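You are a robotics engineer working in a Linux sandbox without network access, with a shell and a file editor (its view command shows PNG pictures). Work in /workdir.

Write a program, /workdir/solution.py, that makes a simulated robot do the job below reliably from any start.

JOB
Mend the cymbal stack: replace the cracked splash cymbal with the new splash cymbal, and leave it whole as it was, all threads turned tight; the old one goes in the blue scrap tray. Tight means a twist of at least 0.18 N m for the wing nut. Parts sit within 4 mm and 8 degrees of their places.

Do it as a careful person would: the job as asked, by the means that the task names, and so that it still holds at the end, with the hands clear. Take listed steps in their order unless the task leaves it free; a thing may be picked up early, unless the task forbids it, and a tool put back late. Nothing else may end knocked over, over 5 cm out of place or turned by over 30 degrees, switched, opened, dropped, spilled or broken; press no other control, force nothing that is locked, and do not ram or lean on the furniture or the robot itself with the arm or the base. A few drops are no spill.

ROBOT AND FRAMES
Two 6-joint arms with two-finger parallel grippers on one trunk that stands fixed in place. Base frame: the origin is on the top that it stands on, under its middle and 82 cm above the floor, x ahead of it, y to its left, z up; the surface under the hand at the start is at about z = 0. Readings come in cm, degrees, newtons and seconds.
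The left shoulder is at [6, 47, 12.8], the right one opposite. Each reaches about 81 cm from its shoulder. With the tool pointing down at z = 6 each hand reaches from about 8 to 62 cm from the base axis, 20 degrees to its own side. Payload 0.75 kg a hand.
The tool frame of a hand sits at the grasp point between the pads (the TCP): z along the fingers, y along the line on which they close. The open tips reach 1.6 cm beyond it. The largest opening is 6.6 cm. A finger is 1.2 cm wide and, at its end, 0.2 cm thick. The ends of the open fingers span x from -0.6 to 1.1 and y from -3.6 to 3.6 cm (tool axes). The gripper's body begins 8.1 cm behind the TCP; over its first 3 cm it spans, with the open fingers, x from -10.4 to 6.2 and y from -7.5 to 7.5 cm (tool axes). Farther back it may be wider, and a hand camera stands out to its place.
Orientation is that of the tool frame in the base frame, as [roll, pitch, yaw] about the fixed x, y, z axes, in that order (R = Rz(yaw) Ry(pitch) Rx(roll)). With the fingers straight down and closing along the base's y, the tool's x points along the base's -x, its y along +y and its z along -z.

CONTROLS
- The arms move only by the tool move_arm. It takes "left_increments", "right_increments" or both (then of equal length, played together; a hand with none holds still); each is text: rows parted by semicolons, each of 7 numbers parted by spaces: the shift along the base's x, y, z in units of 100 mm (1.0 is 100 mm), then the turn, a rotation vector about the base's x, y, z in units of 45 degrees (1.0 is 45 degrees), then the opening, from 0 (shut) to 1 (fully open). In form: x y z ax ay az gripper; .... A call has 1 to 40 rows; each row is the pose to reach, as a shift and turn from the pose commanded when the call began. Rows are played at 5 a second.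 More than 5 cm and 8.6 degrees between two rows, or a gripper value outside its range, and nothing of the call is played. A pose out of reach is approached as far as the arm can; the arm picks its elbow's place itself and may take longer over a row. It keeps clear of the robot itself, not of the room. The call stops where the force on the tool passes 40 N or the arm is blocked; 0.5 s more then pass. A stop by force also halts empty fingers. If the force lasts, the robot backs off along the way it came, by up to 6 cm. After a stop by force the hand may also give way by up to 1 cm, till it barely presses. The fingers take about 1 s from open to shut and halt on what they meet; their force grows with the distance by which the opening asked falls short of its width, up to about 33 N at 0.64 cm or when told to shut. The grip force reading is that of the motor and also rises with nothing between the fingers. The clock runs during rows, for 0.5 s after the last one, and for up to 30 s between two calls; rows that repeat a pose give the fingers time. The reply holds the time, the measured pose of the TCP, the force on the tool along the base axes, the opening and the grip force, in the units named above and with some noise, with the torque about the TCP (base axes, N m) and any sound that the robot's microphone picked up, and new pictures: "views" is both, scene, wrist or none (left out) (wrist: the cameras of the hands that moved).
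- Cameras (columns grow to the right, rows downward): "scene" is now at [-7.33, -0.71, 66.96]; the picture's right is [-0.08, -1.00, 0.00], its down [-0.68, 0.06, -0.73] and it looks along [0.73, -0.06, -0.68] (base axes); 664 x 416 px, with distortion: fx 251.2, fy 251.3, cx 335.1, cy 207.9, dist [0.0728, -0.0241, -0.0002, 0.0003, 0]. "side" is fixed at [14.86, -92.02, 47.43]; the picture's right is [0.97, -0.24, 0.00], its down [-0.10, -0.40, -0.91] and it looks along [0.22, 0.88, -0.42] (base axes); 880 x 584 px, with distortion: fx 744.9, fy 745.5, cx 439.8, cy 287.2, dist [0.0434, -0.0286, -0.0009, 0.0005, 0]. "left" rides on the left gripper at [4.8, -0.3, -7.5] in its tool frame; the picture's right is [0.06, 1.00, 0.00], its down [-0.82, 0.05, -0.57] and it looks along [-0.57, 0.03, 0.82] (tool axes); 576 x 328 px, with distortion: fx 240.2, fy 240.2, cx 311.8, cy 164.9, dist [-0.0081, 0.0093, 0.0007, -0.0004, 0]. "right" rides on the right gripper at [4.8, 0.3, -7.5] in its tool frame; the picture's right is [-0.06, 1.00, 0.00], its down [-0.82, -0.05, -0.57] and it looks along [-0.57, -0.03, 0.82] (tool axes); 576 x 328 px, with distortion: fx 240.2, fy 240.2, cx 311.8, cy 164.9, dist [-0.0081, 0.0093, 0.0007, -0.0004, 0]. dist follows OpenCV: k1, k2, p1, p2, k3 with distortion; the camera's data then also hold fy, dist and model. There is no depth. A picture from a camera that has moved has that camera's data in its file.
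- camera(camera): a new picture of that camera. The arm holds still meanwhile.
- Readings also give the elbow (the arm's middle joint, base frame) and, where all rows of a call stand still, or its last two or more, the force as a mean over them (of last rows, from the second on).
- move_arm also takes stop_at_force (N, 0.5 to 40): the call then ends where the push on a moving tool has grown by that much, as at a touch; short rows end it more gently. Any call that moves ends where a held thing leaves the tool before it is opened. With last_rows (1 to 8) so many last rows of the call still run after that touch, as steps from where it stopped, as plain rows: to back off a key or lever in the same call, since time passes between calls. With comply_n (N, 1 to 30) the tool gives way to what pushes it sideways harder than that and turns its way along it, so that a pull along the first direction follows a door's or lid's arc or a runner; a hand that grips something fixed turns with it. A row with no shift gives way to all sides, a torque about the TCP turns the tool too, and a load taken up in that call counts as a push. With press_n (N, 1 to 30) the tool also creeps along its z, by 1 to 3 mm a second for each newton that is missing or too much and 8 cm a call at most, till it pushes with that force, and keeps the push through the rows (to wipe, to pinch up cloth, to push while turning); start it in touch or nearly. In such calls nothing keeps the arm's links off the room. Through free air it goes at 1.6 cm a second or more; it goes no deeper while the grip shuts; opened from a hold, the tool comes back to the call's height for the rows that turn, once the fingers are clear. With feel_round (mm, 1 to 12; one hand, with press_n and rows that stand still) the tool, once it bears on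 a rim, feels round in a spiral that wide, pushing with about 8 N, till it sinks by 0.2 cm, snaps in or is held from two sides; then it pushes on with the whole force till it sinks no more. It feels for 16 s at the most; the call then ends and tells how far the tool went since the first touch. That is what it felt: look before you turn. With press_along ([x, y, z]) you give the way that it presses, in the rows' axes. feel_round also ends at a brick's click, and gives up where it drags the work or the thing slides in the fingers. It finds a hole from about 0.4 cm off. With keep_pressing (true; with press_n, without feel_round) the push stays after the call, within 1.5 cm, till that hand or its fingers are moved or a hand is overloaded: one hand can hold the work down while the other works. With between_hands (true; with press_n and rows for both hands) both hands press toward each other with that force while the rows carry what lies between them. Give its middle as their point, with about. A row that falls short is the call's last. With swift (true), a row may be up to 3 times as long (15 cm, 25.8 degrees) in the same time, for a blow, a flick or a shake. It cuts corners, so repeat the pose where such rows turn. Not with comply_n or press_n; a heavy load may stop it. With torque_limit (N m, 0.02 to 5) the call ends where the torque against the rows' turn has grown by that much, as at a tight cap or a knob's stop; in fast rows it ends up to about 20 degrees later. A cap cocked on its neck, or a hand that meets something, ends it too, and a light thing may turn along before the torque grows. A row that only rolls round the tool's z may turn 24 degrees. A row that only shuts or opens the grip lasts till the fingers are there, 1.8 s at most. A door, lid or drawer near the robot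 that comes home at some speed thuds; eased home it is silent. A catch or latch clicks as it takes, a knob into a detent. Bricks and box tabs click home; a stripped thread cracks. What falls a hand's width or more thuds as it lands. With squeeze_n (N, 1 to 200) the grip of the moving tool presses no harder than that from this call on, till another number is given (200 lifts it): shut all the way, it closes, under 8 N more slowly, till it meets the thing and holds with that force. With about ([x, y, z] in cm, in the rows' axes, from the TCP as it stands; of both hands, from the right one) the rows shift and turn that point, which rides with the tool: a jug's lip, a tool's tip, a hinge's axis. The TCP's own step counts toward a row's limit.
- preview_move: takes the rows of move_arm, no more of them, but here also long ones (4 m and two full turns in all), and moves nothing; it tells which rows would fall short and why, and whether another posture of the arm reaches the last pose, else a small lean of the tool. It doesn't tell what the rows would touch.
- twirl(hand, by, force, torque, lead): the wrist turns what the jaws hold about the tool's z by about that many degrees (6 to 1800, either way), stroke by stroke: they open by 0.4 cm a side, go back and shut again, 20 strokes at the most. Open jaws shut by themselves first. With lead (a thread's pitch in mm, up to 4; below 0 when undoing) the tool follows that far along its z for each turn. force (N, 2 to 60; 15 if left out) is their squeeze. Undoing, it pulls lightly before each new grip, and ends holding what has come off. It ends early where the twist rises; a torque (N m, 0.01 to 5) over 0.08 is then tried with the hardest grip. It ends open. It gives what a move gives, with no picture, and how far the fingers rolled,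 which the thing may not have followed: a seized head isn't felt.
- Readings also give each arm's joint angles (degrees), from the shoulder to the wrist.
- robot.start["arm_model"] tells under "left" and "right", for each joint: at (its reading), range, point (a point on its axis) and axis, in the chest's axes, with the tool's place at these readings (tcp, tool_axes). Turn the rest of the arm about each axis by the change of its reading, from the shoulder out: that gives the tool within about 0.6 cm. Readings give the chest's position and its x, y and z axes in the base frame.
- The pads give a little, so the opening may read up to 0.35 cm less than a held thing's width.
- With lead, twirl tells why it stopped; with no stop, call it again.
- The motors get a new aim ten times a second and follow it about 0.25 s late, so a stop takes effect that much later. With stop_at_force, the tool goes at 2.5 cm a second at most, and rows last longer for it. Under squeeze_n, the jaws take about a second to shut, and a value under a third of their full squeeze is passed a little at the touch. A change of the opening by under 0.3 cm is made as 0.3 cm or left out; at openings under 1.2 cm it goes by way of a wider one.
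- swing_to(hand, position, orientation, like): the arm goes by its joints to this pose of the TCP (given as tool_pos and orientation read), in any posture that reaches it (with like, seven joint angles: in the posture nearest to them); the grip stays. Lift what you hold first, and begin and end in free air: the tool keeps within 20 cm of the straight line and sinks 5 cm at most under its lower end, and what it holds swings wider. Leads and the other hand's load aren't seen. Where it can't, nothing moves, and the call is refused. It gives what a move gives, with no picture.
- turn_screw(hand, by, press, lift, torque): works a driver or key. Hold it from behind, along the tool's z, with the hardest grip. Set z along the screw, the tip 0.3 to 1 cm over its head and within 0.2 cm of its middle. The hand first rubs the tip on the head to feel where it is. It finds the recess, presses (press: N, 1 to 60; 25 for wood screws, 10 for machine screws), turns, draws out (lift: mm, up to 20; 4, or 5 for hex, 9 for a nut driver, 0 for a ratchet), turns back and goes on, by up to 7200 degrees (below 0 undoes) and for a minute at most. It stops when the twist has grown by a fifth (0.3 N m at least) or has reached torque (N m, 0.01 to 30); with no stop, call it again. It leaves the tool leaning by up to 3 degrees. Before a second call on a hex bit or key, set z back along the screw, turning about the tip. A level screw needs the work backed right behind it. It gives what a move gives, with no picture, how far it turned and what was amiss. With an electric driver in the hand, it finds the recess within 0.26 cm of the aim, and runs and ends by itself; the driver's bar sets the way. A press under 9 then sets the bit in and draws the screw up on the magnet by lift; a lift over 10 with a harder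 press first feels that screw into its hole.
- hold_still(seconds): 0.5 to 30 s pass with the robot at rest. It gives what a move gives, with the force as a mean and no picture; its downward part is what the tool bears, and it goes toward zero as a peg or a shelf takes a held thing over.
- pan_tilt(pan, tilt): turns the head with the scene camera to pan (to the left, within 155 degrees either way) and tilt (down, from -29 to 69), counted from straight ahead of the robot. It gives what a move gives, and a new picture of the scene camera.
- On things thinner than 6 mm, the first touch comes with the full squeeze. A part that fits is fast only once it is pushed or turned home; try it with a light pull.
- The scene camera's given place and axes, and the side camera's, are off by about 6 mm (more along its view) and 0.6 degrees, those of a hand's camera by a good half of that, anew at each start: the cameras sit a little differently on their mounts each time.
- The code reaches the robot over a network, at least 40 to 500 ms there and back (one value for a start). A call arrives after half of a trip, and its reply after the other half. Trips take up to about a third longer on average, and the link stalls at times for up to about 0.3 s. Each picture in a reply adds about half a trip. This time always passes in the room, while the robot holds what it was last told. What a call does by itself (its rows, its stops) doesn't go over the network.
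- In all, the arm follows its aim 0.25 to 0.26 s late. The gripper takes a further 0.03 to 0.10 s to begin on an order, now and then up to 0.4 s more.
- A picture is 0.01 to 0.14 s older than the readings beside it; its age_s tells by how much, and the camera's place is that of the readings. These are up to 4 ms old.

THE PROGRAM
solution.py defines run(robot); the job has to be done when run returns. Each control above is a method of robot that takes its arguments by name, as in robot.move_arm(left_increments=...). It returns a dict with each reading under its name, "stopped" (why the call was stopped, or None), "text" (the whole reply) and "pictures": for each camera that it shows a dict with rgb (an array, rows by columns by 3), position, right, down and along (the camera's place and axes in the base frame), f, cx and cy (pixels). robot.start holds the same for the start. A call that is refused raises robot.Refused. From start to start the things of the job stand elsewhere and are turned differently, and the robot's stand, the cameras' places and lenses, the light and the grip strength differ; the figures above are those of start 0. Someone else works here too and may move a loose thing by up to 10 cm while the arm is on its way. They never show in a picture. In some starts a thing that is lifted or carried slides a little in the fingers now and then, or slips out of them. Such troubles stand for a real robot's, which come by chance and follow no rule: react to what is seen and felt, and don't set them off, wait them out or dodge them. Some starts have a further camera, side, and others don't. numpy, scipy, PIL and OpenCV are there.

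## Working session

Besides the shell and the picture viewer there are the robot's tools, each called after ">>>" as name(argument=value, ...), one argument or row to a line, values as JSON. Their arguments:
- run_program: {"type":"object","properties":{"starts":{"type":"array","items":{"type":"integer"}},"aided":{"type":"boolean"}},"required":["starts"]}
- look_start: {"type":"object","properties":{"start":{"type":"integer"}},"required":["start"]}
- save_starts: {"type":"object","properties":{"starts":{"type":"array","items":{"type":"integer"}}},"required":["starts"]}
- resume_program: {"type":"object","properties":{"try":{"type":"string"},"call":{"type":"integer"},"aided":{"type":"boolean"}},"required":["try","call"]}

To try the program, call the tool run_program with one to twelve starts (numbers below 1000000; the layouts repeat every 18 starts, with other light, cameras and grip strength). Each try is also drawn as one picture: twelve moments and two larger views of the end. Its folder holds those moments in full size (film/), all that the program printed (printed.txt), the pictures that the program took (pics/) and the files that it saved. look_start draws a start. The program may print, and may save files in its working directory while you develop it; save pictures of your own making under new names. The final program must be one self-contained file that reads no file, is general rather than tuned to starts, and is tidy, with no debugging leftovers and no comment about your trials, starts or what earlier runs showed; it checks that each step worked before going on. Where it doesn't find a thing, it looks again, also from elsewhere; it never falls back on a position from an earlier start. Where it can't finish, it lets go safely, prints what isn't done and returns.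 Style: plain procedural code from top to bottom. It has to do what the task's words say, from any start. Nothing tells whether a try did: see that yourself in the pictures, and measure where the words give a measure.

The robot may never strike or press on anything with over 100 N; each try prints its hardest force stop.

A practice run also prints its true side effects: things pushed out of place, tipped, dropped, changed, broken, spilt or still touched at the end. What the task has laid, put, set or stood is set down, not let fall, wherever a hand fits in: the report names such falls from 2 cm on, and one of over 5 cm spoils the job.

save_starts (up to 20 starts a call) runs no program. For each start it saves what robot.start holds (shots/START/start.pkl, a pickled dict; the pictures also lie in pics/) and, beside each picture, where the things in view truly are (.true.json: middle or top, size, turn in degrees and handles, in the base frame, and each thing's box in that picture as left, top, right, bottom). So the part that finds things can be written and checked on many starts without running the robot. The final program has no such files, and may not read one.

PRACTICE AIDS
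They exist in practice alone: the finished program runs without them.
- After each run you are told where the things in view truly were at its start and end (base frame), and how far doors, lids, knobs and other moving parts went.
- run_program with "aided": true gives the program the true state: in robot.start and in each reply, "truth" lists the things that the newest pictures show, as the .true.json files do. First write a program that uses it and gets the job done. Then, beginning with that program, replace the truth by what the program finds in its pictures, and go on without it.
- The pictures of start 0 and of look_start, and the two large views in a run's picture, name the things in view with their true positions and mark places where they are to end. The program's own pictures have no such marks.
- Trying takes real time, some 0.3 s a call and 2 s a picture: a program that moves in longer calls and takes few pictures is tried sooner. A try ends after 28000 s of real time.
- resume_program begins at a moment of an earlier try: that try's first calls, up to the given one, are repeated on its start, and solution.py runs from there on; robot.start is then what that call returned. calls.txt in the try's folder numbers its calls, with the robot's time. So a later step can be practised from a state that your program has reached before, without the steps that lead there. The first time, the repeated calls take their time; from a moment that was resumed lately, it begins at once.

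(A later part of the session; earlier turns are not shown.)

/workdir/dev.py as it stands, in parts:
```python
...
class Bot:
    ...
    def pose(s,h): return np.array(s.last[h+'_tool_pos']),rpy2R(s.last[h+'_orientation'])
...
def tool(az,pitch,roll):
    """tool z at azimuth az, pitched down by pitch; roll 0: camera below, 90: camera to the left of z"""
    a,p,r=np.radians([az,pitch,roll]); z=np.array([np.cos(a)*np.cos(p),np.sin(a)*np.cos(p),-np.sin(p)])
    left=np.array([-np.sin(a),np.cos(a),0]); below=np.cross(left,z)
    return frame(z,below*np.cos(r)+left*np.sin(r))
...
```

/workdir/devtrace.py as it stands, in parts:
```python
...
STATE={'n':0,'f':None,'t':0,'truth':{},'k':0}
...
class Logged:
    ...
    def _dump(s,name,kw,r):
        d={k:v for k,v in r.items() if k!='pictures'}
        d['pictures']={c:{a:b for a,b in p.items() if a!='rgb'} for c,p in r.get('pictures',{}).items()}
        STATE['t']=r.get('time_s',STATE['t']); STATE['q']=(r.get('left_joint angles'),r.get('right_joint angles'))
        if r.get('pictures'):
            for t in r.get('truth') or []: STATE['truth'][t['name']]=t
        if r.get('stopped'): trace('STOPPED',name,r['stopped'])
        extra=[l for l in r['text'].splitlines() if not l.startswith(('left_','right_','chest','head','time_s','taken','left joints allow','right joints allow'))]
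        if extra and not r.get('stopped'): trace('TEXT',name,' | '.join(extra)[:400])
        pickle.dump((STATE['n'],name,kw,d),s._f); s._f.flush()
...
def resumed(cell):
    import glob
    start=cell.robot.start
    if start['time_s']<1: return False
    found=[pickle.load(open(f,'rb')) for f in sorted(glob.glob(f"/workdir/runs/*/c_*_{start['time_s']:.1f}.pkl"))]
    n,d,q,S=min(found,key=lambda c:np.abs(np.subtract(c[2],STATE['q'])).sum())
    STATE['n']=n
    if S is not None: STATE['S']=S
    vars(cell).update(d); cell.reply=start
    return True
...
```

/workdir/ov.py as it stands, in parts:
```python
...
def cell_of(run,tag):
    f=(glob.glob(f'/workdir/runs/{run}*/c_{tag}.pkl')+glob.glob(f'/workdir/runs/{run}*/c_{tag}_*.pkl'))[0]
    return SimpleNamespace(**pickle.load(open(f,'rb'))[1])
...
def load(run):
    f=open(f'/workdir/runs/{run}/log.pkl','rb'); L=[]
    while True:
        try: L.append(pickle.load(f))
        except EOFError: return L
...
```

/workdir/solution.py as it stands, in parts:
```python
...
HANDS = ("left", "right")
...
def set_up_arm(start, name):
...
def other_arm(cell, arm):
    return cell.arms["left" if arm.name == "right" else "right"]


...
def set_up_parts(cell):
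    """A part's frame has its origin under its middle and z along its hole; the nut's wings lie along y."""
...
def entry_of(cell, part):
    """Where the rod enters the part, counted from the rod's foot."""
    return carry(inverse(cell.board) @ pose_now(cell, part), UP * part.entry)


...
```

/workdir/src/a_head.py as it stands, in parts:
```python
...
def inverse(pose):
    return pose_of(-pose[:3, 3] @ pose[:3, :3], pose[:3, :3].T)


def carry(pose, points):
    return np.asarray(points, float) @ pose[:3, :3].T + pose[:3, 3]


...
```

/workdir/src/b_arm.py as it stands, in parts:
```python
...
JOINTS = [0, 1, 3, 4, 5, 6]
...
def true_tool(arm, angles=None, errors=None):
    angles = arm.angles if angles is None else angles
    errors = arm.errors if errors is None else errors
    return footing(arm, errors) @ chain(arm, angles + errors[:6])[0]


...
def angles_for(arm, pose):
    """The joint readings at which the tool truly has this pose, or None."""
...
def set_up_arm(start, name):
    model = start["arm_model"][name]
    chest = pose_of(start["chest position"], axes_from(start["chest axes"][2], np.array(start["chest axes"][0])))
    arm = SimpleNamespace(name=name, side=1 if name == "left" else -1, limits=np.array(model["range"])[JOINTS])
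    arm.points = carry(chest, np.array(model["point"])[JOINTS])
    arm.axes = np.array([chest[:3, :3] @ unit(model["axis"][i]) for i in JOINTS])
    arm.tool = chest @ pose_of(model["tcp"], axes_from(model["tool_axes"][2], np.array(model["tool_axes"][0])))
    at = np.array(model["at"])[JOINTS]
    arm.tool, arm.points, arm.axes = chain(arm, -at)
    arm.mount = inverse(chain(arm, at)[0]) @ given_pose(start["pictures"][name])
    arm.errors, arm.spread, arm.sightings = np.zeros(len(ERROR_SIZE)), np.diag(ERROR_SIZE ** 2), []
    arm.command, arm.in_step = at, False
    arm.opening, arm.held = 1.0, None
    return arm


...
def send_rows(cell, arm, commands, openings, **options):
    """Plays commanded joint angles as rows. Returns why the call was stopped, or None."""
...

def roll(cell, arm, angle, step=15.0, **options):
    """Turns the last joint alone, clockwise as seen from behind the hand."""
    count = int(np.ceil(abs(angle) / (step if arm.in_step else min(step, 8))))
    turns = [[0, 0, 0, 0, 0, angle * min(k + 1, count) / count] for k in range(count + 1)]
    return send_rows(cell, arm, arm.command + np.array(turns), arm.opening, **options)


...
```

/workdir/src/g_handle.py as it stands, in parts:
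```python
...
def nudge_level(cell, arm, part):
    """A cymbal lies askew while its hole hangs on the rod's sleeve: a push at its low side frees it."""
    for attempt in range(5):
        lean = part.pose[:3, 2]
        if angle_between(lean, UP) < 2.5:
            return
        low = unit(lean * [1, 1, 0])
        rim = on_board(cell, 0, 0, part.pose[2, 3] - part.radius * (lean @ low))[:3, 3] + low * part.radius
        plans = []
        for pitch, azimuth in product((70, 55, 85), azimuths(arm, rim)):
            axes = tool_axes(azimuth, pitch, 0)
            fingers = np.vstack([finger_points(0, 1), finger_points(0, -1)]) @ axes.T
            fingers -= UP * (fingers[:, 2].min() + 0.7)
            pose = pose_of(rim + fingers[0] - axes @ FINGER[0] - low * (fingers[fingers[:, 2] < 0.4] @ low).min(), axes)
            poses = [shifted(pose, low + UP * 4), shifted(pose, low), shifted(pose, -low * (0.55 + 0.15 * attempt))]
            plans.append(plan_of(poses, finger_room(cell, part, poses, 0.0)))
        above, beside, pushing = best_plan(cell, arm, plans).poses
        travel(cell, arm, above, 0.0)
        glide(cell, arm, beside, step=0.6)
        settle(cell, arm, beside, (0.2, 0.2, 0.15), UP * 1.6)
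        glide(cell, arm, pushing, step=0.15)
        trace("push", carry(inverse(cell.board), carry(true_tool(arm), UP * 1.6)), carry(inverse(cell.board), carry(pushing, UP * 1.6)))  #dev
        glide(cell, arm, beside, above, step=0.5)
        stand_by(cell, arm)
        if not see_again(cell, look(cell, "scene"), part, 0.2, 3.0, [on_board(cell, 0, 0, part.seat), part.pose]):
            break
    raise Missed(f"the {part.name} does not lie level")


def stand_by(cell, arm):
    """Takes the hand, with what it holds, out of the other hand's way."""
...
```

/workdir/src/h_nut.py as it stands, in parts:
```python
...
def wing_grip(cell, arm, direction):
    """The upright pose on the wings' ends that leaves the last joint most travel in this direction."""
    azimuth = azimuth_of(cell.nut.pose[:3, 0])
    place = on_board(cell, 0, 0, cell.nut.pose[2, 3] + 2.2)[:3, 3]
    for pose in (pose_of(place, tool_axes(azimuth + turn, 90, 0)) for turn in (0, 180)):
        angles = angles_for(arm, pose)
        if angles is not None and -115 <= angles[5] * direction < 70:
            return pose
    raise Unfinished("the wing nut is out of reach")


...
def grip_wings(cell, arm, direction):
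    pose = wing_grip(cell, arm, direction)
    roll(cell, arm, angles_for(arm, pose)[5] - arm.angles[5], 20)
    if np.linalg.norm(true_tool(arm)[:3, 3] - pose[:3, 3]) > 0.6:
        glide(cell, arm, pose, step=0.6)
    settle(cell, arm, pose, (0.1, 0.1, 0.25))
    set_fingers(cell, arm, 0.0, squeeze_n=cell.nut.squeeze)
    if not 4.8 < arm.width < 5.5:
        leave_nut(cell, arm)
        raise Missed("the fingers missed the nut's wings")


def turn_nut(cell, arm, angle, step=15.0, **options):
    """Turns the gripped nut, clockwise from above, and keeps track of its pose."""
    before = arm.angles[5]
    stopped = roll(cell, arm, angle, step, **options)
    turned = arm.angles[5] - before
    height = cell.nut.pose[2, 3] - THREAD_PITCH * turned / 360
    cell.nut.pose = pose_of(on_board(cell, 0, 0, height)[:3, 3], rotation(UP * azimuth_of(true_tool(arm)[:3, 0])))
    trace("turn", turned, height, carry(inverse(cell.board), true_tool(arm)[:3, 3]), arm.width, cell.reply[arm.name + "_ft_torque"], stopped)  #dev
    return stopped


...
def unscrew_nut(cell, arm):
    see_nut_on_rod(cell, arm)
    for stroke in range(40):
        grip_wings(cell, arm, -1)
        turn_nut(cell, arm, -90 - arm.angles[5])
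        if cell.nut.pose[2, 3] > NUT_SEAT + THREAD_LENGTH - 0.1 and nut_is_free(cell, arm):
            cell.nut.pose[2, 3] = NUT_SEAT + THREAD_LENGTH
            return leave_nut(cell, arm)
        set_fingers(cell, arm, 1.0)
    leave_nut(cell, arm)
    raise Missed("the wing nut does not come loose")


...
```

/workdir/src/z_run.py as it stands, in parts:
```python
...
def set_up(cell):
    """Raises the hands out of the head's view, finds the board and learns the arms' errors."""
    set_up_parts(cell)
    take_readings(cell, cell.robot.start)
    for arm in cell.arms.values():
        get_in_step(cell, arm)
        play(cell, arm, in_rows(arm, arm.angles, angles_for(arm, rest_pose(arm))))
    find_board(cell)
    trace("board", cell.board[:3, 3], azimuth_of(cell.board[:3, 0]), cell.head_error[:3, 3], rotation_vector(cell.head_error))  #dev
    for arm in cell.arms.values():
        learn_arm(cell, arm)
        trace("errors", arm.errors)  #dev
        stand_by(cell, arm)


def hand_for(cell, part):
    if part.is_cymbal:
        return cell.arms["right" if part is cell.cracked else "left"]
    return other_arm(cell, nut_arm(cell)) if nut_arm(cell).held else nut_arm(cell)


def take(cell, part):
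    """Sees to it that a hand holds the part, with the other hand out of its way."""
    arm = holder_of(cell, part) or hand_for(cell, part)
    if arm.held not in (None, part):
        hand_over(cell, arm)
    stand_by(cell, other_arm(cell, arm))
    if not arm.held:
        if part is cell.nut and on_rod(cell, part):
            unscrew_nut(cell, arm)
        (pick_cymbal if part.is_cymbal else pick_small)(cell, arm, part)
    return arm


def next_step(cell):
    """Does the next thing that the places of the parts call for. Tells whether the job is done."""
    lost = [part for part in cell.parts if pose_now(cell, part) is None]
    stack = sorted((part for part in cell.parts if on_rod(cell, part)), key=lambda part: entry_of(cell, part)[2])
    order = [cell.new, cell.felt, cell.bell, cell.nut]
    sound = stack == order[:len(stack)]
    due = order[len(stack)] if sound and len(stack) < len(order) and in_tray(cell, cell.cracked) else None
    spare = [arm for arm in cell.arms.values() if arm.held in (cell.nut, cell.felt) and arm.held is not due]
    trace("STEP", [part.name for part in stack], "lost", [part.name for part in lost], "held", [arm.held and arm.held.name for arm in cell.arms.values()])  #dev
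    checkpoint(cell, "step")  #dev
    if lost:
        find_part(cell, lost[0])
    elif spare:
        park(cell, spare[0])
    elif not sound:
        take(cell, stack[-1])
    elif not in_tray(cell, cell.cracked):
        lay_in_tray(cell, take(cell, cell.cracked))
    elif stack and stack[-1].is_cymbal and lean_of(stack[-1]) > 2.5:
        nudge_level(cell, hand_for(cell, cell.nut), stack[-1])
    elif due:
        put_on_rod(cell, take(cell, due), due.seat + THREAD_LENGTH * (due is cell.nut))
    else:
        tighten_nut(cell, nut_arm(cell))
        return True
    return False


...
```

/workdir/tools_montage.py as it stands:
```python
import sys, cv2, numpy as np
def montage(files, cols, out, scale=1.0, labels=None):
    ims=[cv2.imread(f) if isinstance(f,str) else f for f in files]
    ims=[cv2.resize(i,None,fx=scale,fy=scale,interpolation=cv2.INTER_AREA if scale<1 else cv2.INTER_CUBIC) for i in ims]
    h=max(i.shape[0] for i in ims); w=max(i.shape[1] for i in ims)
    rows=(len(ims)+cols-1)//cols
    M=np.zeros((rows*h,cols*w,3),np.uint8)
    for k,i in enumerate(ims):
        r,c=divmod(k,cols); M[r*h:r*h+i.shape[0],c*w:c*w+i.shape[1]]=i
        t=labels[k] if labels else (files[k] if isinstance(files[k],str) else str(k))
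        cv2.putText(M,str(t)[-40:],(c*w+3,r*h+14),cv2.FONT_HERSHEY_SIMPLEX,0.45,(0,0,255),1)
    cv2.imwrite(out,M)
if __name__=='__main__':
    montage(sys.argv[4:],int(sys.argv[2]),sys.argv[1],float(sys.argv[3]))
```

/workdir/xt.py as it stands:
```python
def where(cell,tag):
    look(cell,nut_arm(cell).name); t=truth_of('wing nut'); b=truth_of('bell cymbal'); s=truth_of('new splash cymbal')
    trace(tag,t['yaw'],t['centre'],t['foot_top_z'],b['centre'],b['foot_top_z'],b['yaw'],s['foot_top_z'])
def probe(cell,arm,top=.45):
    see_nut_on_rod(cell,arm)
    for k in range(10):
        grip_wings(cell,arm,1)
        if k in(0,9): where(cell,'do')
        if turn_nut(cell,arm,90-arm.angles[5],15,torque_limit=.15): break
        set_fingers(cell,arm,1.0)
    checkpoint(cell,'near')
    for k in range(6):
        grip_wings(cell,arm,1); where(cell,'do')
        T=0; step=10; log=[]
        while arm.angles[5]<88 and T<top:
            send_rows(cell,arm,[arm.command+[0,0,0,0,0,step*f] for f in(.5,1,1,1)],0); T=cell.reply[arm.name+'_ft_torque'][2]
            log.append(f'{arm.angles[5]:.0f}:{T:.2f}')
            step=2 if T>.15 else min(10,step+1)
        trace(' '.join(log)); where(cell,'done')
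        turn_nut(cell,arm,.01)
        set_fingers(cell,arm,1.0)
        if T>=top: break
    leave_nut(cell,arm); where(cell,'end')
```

View /workdir/runs/037_start4/film.png

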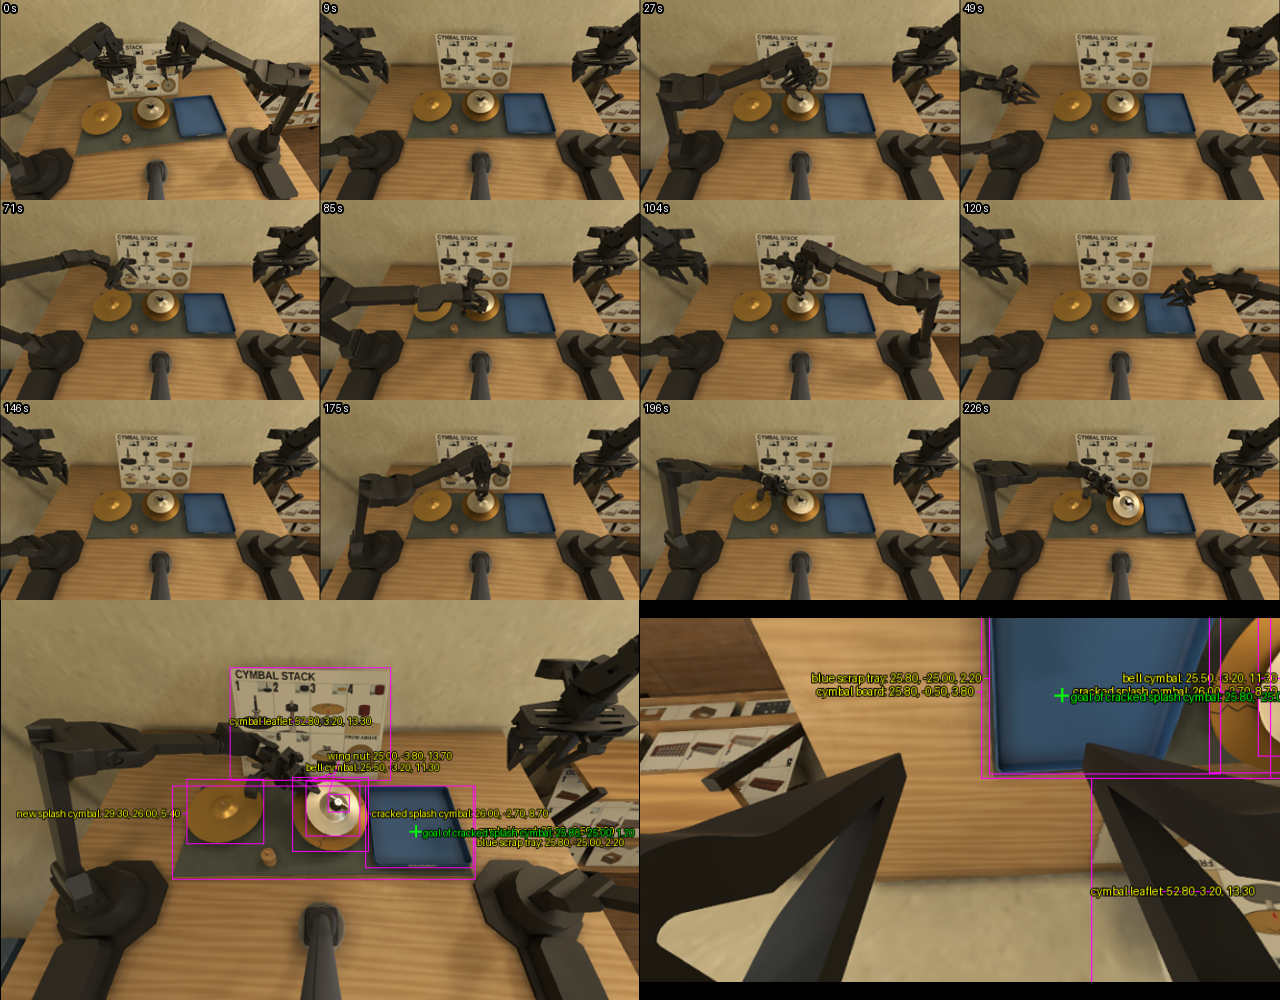

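```bash
cd /workdir
python - <<'EOF'
def sub(f,a,b):
    s=open(f).read(); assert a in s,(f,a); open(f,'w').write(s.replace(a,b))
sub('src/z_run.py','key=lambda part: entry_of(cell, part)[2])','key=lambda part: part.seat)')
sub('src/b_arm.py','''    arm.mount = inverse''','''    arm.axes[5] *= np.sign(arm.axes[5] @ arm.tool[:3, 2])
    arm.mount = inverse''') if False else None
sub('src/b_arm.py','''def roll(cell, arm, angle, step=15.0, **options):
    """Turns the last joint alone, clockwise as seen from behind the hand."""
    count = int(np.ceil(abs(angle) / (step if arm.in_step else min(step, 8))))
    turns = [[0, 0, 0, 0, 0, angle * min(k + 1, count) / count] for k in range(count + 1)]
    return send_rows(cell, arm, arm.command + np.array(turns), arm.opening, **options)
''','''def twist_of(arm, angles=None):
    """The last joint's angle, counted clockwise as seen from behind the hand."""
    return (arm.angles if angles is None else angles)[5] * np.sign(arm.axes[5] @ arm.tool[:3, 2])


def roll(cell, arm, angle, step=15.0, rests=1, **options):
    """Turns the last joint alone, clockwise as seen from behind the hand."""
    count = max(1, int(np.ceil(abs(angle) / (step if arm.in_step else min(step, 8)))))
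    turns = np.outer(np.minimum(np.arange(count + rests) + 1, count) / count, np.eye(6)[5] * twist_of(arm, [angle] * 6))
    return send_rows(cell, arm, arm.command + turns, arm.opening, **options)
''')
sub('src/h_nut.py','-115 <= angles[5] * direction < 70','-115 <= twist_of(arm, angles) * direction < 70')
sub('src/h_nut.py','roll(cell, arm, angles_for(arm, pose)[5] - arm.angles[5], 20)','roll(cell, arm, twist_of(arm, angles_for(arm, pose)) - twist_of(arm), 20)')
sub('src/h_nut.py','before = arm.angles[5]','before = twist_of(arm)')
sub('src/h_nut.py','turned = arm.angles[5] - before','turned = twist_of(arm) - before')
sub('src/h_nut.py','turn_nut(cell, arm, -90 - arm.angles[5])','turn_nut(cell, arm, -90 - twist_of(arm))')
s=open('xt.py').read()
s=s.replace('90-arm.angles[5]','90-twist_of(arm)').replace('while arm.angles[5]<88','while twist_of(arm)<88').replace("{arm.angles[5]:.0f}","{twist_of(arm):.0f}")
s=s.replace("send_rows(cell,arm,[arm.command+[0,0,0,0,0,step*f] for f in(.5,1,1,1)],0)","roll(cell,arm,step,5,2)")
open('xt.py','w').write(s)
EOF
./mk; cat >> solution.py <<'EOF'
_resumed=resumed
def resumed(cell):
    _resumed(cell); cell.new=cell.cracked; return True
def in_tray(cell,part): return True
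EOF
```

```text
(no output)
```

>>> resume_program(
  try="037_start0",
  call=188,
  aided=true,
)

```text
start 0: the program crashed; ended at 444 s after 0 calls; force stops 0; side effects: cy bell is still touched; cy cracked is still touched; picture: runs/038_start0/film.png
truly, at the start (base frame, cm): new splash cymbal middle [39.3, 16.0, 5.4], turned -90.0 degrees; bell cymbal middle [38.3, -10.0, 10.0], turned -90.0 degrees; wing nut middle [38.3, -10.0, 12.4], turned -90.0 degrees; cracked splash cymbal middle [38.3, -10.0, 7.2], turned -90.0 degrees; scrap top [35.8, -35.0, 1.2], turned -90.0 degrees; blue scrap tray middle [35.8, -35.0, 2.2], turned -90.0 degrees; cymbal stand middle [38.3, -10.0, 6.9], turned -90.0 degrees; cymbal board middle [35.8, -10.5, 3.8], turned -90.0 degrees; cymbal leaflet middle [61.7, -15.8, 13.3], turned -88.0 degrees
truly, at the end (base frame, cm): thin felt middle [38.3, -10.0, 7.6], turned -90.0 degrees; new splash cymbal middle [39.3, 16.0, 5.4], turned -90.0 degrees; thick felt middle [25.4, -9.1, 2.0], turned -136.0 degrees; bell cymbal middle [29.5, 31.9, 23.2], turned -57.0 degrees; wing nut middle [27.5, -15.1, 2.2], turned -81.0 degrees; cracked splash cymbal middle [38.2, -10.2, 15.1], turned -90.0 degrees; scrap top [35.8, -35.0, 1.2], turned -90.0 degrees; cymbal stand middle [38.3, -10.0, 6.9], turned -90.0 degrees; cymbal board middle [35.8, -10.5, 3.8], turned -90.0 degrees; blue scrap tray middle [35.8, -35.0, 2.2], turned -90.0 degrees; cymbal leaflet middle [61.7, -15.8, 13.3], turned -88.0 degrees
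Traceback (most recent call last):
  File "solution.py", line 1683, in run
    cell = SimpleNamespace(robot=robot, arms={name: set_up_arm(robot.start, name) for name in HANDS})
                                                    ~~~~~~~~~~^^^^^^^^^^^^^^^^^^^
  File "solution.py", line 209, in set_up_arm
    arm.mount = inverse(chain(arm, at)[0]) @ given_pose(start["pictures"][name])
                                                        ~~~~~~~~~~~~~~~~~^^^^^^
KeyError: 'left'
```

```bash
cd /workdir && ./tr 038_start0 "STEP|MISSED|LOST|STOP|TEXT|failed|no route| do | done | end |:0\.|push" 400
```

```text
grep: /workdir/runs/038_start0/trace.txt: No such file or directory
```

```bash
cd /workdir && python - <<'EOF'
def sub(f,a,b):
    s=open(f).read(); assert a in s,(f,a); open(f,'w').write(s.replace(a,b))
sub('src/z_run.py','''    cell = SimpleNamespace(robot=robot, arms={name: set_up_arm(robot.start, name) for name in HANDS})
''','''    cell = SimpleNamespace(robot=robot)
''')
sub('src/z_run.py','''    set_up_parts(cell)
''','''    cell.arms = {name: set_up_arm(cell.robot.start, name) for name in HANDS}
    set_up_parts(cell)
''')
EOF
./mk; cat >> solution.py <<'EOF'
_resumed=resumed
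def resumed(cell):
    _resumed(cell); cell.new=cell.cracked; return True
def in_tray(cell,part): return True
EOF
```

```text
(no output)
```

>>> resume_program(
  try="037_start0",
  call=188,
  aided=true,
)

```text
start 0: the program ran to its end; ended at 557 s after 51 calls; force stops 0; side effects: none; picture: runs/039_start0/film.png
truly, at the start (base frame, cm): new splash cymbal middle [39.3, 16.0, 5.4], turned -90.0 degrees; bell cymbal middle [38.3, -10.0, 10.0], turned -90.0 degrees; wing nut middle [38.3, -10.0, 12.4], turned -90.0 degrees; cracked splash cymbal middle [38.3, -10.0, 7.2], turned -90.0 degrees; scrap top [35.8, -35.0, 1.2], turned -90.0 degrees; blue scrap tray middle [35.8, -35.0, 2.2], turned -90.0 degrees; cymbal stand middle [38.3, -10.0, 6.9], turned -90.0 degrees; cymbal board middle [35.8, -10.5, 3.8], turned -90.0 degrees; cymbal leaflet middle [61.7, -15.8, 13.3], turned -88.0 degrees
truly, at the end (base frame, cm): new splash cymbal middle [39.3, 16.0, 5.4], turned -90.0 degrees; thick felt middle [38.2, -10.0, 9.6], turned -89.0 degrees; bell cymbal middle [38.2, -9.9, 10.2], turned -41.0 degrees; wing nut middle [27.5, -15.1, 2.2], turned -81.0 degrees; cracked splash cymbal middle [38.2, -10.1, 7.3], turned -111.0 degrees; scrap top [35.8, -35.0, 1.2], turned -90.0 degrees; cymbal stand middle [38.3, -10.0, 6.9], turned -90.0 degrees; cymbal board middle [35.8, -10.5, 3.8], turned -90.0 degrees; blue scrap tray middle [35.8, -35.0, 2.2], turned -90.0 degrees; cymbal leaflet middle [61.7, -15.8, 13.3], turned -88.0 degrees
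Not done: the right arm finds no clear way.
```

```bash
cd /workdir && ./tr 039_start0 "STEP|MISSED|LOST|STOP|TEXT|failed|no route| do | done | end |:0\.|push" 400
```

```text
188 t444 STEP [] lost [] held ['bell', 'cracked']
201 t464 STEP ['cracked'] lost [] held ['bell', None]
221 t514 STEP ['cracked', 'felt'] lost [] held ['bell', None]
235 t542 STEP ['cracked', 'felt', 'bell'] lost [] held [None, None]
```

```bash
cd /workdir && ./tr 039_start0 . | tail -22; tail -8 runs/039_start0/calls.txt; python -c "
from ov import *
c=cell_of('039_start0','235'); arm=c.arms['right']
for n,name,kw,d in load('039_start0')[-5:]:
    q=np.array(d['right_joint angles'])[JOINTS]
    T=inverse(c.board)@true_tool(arm,q); print(n,name,carry(T,(0,0,1.6)),T[:3,2],d['right_ft_force'],d['right_gripper_width'],q)
"
```

```text
217 t505 fit felt [ 0.07  0.04 11.97] [ 0.7   0.28 48.14] share=0.79 n=81 miss=0.44
217 t505 fit felt [ 0.05  0.04 11.98] [ 0.82  0.44 48.18] share=0.75 n=73 miss=0.48
217 t505 NOTE held felt true [ 0.1  0.  13.2] tilt 0 yaw -91.00 err [-0.04 -0.04  0.03]
217 t505 held change [ 0.    0.   -0.01 -0.11  0.2  -0.02]
217 t505 entry [ 0.06 -0.04 12.01] [0.6 0.7 3.5]
218 t510 lowest [-0.03  0.04  8.38] [ 0.  -0.8  4.8]
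221 t514 fit felt [0.05 0.03 8.33] [ 0.14 -0.01 48.8 ] share=0.85 n=128 miss=0.32
221 t514 NOTE again felt true [0.  0.1 9.6] tilt 0 yaw -90.00 err [ 0.05 -0.07 -0.05]
221 t514 STEP ['cracked', 'felt'] lost [] held ['bell', None]
222 t518 plan left {'room': (3.9126352482818683), 'azimuth': (-20.337123805357322)}
225 t527 fit bell [-0.48  0.19 12.62] [15.9  12.81 48.08] share=0.94 n=118 miss=0.17
225 t527 NOTE held bell true [-0.3  0.1 13.6] tilt 19 yaw -42.00 err [ 0.11 -0.05 -0.1 ]
225 t527 held change [-0.04  0.07  0.23 -0.6  -1.34  1.92]
230 t534 fit bell [-0.52  0.23 10.38] [13.82 14.97 47.8 ] share=1.00 n=126 miss=0.09
230 t534 NOTE held bell true [-0.4  0.2 11.4] tilt 19 yaw -43.00 err [ 0.18 -0.08 -0.13]
230 t534 held change [ 0.   -0.08  0.04 -0.33  0.05 -0.27]
230 t534 entry [ 0.04  0.04 12.02] [-0.6  4.8  0.7]
231 t536 lowest [ 0.01  0.06 11.35] [-0.4 10.5  1.5]
235 t542 fit bell [0.01 0.02 9.26] [-1.99 -5.24 -0.21] share=0.96 n=70 miss=0.12
235 t542 NOTE again bell true [-0.1  0.1 10.2] tilt 6 yaw -41.00 err [ 0.03 -0.04  0.  ]
235 t542 STEP ['cracked', 'felt', 'bell'] lost [] held [None, None]
235 t542 plan right {'room': (0.9258840454301773)}
232 537.2 s move_arm
233 539.0 s move_arm
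234 542.3 s move_arm
235 542.4 s camera
236 547.6 s move_arm
237 549.2 s move_arm
238 555.6 s move_arm
239 556.9 s move_armTraceback (most recent call last):
  File "<string>", line 5, in <module>
    q=np.array(d['right_joint angles'])[JOINTS]
               ~^^^^^^^^^^^^^^^^^^^^^^
KeyError: 'right_joint angles'
```

```bash
cd /workdir && python - <<'EOF'
def sub(f,a,b):
    s=open(f).read(); assert a in s,(f,a); open(f,'w').write(s.replace(a,b))
sub('src/z_run.py','nudge_level(cell, hand_for(cell, cell.nut), stack[-1])','nudge_level(cell, hand_for(cell, cell.felt), stack[-1])')
sub('src/g_handle.py','''    for attempt in range(5):
        lean = part.pose[:3, 2]''','''    stand_by(cell, other_arm(cell, arm))
    for attempt in range(5):
        lean = part.pose[:3, 2]''')
EOF
./mk; cat >> solution.py <<'EOF'
def in_tray(cell,part): return True
EOF
```

```text
(no output)
```

>>> resume_program(
  try="039_start0",
  call=235,
  aided=true,
)

```text
start 0: the program crashed; ended at 543 s after 0 calls; force stops 0; side effects: none; picture: runs/040_start0/film.png
truly, at the start (base frame, cm): new splash cymbal middle [39.3, 16.0, 5.4], turned -90.0 degrees; bell cymbal middle [38.3, -10.0, 10.0], turned -90.0 degrees; wing nut middle [38.3, -10.0, 12.4], turned -90.0 degrees; cracked splash cymbal middle [38.3, -10.0, 7.2], turned -90.0 degrees; scrap top [35.8, -35.0, 1.2], turned -90.0 degrees; blue scrap tray middle [35.8, -35.0, 2.2], turned -90.0 degrees; cymbal stand middle [38.3, -10.0, 6.9], turned -90.0 degrees; cymbal board middle [35.8, -10.5, 3.8], turned -90.0 degrees; cymbal leaflet middle [61.7, -15.8, 13.3], turned -88.0 degrees
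truly, at the end (base frame, cm): new splash cymbal middle [39.3, 16.0, 5.4], turned -90.0 degrees; thick felt middle [38.2, -10.0, 9.6], turned -89.0 degrees; bell cymbal middle [38.2, -9.9, 10.2], turned -41.0 degrees; wing nut middle [27.5, -15.1, 2.2], turned -81.0 degrees; cracked splash cymbal middle [38.2, -10.1, 7.3], turned -111.0 degrees; scrap top [35.8, -35.0, 1.2], turned -90.0 degrees; cymbal stand middle [38.3, -10.0, 6.9], turned -90.0 degrees; cymbal board middle [35.8, -10.5, 3.8], turned -90.0 degrees; blue scrap tray middle [35.8, -35.0, 2.2], turned -90.0 degrees; cymbal leaflet middle [61.7, -15.8, 13.3], turned -88.0 degrees
Traceback (most recent call last):
  File "solution.py", line 1687, in run
    if not resumed(cell):  #dev
           ~~~~~~~^^^^^^
  File "/workdir/devtrace.py", line 52, in resumed
    n,d,q,S=min(found,key=lambda c:np.abs(np.subtract(c[2],STATE['q'])).sum())
            ~~~^^^^^^^^^^^^^^^^^^^^^^^^^^^^^^^^^^^^^^^^^^^^^^^^^^^^^^^^^^^^^^^
ValueError: min() iterable argument is empty
```

```bash
cd /workdir && ./tr 040_start0 "STEP|MISSED|LOST|STOP|TEXT|failed|no route| do | done | end |:0\.|push" 400
```

```text
grep: /workdir/runs/040_start0/trace.txt: No such file or directory
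```

```bash
cd /workdir && ls runs/039_start0/c_*; python - <<'EOF'
def sub(f,a,b):
    s=open(f).read(); assert a in s,(f,a); open(f,'w').write(s.replace(a,b))
sub('devtrace.py',"""; STATE['q']=(r.get('left_joint angles'),r.get('right_joint angles'))""","""
        if 'left_joint angles' in r: STATE['q']=(r['left_joint angles'],r['right_joint angles'])""")
sub('devtrace.py',"""sorted(glob.glob(f"/workdir/runs/*/c_*_{start['time_s']:.1f}.pkl"))]
    n,d,q,S=min(found,key=lambda c:np.abs(np.subtract(c[2],STATE['q'])).sum())""","""sorted(glob.glob("/workdir/runs/*/c_[0-9]*_*.pkl"))[::-1] if -.3<start['time_s']-float(f.split('_')[-1][:-4])<3]
    n,d,q,S=min(found,key=lambda c:round(sum(np.abs(c[1]['arms'][h].angles-np.array(a)[[0,1,3,4,5,6]]).sum() for h,a in zip(('left','right'),STATE['q']))))""")
EOF
grep -n "def resumed" -A10 devtrace.py | cut -c1-150
```

```text
runs/039_start0/c_188_444.0.pkl
runs/039_start0/c_201_463.8.pkl
runs/039_start0/c_221_513.8.pkl
runs/039_start0/c_235_542.3.pkl
48:def resumed(cell):
49-    import glob
50-    start=cell.robot.start
51-    if start['time_s']<1: return False
52-    found=[pickle.load(open(f,'rb')) for f in sorted(glob.glob("/workdir/runs/*/c_[0-9]*_*.pkl"))[::-1] if -.3<start['time_s']-float(f.split('_')[-
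53-    n,d,q,S=min(found,key=lambda c:round(sum(np.abs(c[1]['arms'][h].angles-np.array(a)[[0,1,3,4,5,6]]).sum() for h,a in zip(('left','right'),STATE[
54-    STATE['n']=n
55-    if S is not None: STATE['S']=S
56-    vars(cell).update(d); cell.reply=start
57-    return True
58-def restore(robot,run,tag):
```

>>> resume_program(
  try="039_start0",
  call=235,
  aided=true,
)

```text
start 0: the program ran to its end; ended at 882 s after 190 calls; force stops 0; side effects: none; picture: runs/041_start0/film.png
truly, at the start (base frame, cm): new splash cymbal middle [39.3, 16.0, 5.4], turned -90.0 degrees; bell cymbal middle [38.3, -10.0, 10.0], turned -90.0 degrees; wing nut middle [38.3, -10.0, 12.4], turned -90.0 degrees; cracked splash cymbal middle [38.3, -10.0, 7.2], turned -90.0 degrees; scrap top [35.8, -35.0, 1.2], turned -90.0 degrees; blue scrap tray middle [35.8, -35.0, 2.2], turned -90.0 degrees; cymbal stand middle [38.3, -10.0, 6.9], turned -90.0 degrees; cymbal board middle [35.8, -10.5, 3.8], turned -90.0 degrees; cymbal leaflet middle [61.7, -15.8, 13.3], turned -88.0 degrees
truly, at the end (base frame, cm): new splash cymbal middle [39.3, 16.0, 5.4], turned -90.0 degrees; bell cymbal middle [38.5, -9.9, 10.0], turned -44.0 degrees; wing nut middle [38.4, -9.9, 12.4], turned 62.0 degrees; cracked splash cymbal middle [38.3, -10.0, 7.2], turned -112.0 degrees; scrap top [35.8, -35.0, 1.2], turned -90.0 degrees; blue scrap tray middle [35.8, -35.0, 2.2], turned -90.0 degrees; cymbal stand middle [38.4, -9.9, 6.9], turned -90.0 degrees; cymbal board middle [35.8, -10.5, 3.8], turned -90.0 degrees
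Trying again: the wing nut is not where it was.
Done.
```

```bash
cd /workdir && ./tr 041_start0 "STEP|MISSED|LOST|STOP|TEXT|failed|no route| do | done | end |:0\.|push" 400
```

```text
235 t542 STEP ['cracked', 'felt', 'bell'] lost [] held [None, None]
240 t559 push [-6.54  3.13  8.38] [-6.26  2.9   8.3 ]
246 t575 push [-6.34 -3.16  8.41] [-6.03 -3.19  8.5 ]
249 t581 STEP ['cracked', 'felt', 'bell'] lost [] held [None, None]
251 t586 MISSED the nut is not where it was
251 t586 STEP ['cracked', 'felt', 'bell'] lost ['nut'] held [None, None]
255 t591 STEP ['cracked', 'felt', 'bell'] lost [] held [None, None]
273 t629 STEP ['cracked', 'felt', 'bell', 'nut'] lost [] held [None, None]
280 t650 do -46.00 [38.3, -10.0, 13.1] [11.7, 14.5] [38.4, -9.9, 10.0] [9.1, 11.0] -43.00 [4.2, 6.5]
322 t738 do -131.00 [38.3, -10.0, 12.6] [11.2, 14.0] [38.4, -9.9, 10.0] [9.1, 11.0] -43.00 [4.2, 6.5]
327 t747 do 49.00 [38.3, -10.0, 12.5] [11.1, 13.9] [38.4, -9.8, 10.0] [9.1, 11.0] -43.00 [4.2, 6.5]
345 t773 -81:0.04 -71:0.05 -61:0.08 -51:0.03 -41:0.09 -31:0.06 -21:0.04 -11:0.08 -1:0.08 9:0.03 19:0.04 29:0.03 39:0.04 49:0.06 59:0.05 69:0.05 79:0.07 89:0.03
346 t773 done -131.00 [38.3, -10.0, 12.5] [11.1, 13.9] [38.4, -9.9, 10.0] [9.1, 11.0] -43.00 [4.2, 6.5]
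351 t780 do -131.00 [38.4, -10.0, 12.5] [11.1, 13.9] [38.4, -9.9, 10.0] [9.1, 11.0] -43.00 [4.2, 6.5]
369 t806 -81:0.06 -71:0.02 -61:0.04 -51:0.06 -41:0.08 -31:0.06 -21:0.07 -11:0.10 -1:0.02 9:0.09 19:0.05 29:0.01 39:0.05 49:0.07 59:0.12 69:0.08 79:0.07 89:0.07
370 t806 done 50.00 [38.3, -10.0, 12.4] [11.0, 13.8] [38.4, -9.9, 10.0] [9.1, 11.0] -43.00 [4.2, 6.5]
375 t813 do 50.00 [38.3, -10.0, 12.4] [11.0, 13.8] [38.4, -9.9, 10.0] [9.1, 11.0] -43.00 [4.2, 6.5]
393 t839 -82:0.01 -71:0.03 -61:0.05 -51:0.05 -41:0.05 -31:0.03 -21:0.06 -11:0.07 -1:0.08 9:0.11 18:0.03 29:0.06 39:0.07 49:0.03 59:0.07 68:0.07 79:0.04 89:0.04
394 t839 done -130.00 [38.3, -10.0, 12.4] [11.0, 13.8] [38.4, -9.9, 10.0] [9.1, 11.0] -44.00 [4.2, 6.5]
400 t847 do -130.00 [38.3, -10.0, 12.4] [11.0, 13.8] [38.4, -9.9, 10.0] [9.1, 11.0] -44.00 [4.2, 6.5]
418 t873 -82:0.04 -72:0.03 -62:0.04 -52:0.08 -42:0.06 -32:0.05 -22:0.03 -12:0.06 -2:0.08 8:0.05 18:0.05 28:0.04 38:0.04 48:0.07 58:0.05 68:0.04 77:0.18 77:0.52
419 t873 done 62.00 [38.4, -9.9, 12.3] [10.9, 13.7] [38.5, -9.9, 10.0] [9.0, 10.9] -44.00 [4.2, 6.5]
424 t879 end 62.00 [38.4, -9.9, 12.4] [11.0, 13.8] [38.5, -9.9, 10.0] [9.1, 11.0] -44.00 [4.2, 6.5]
```

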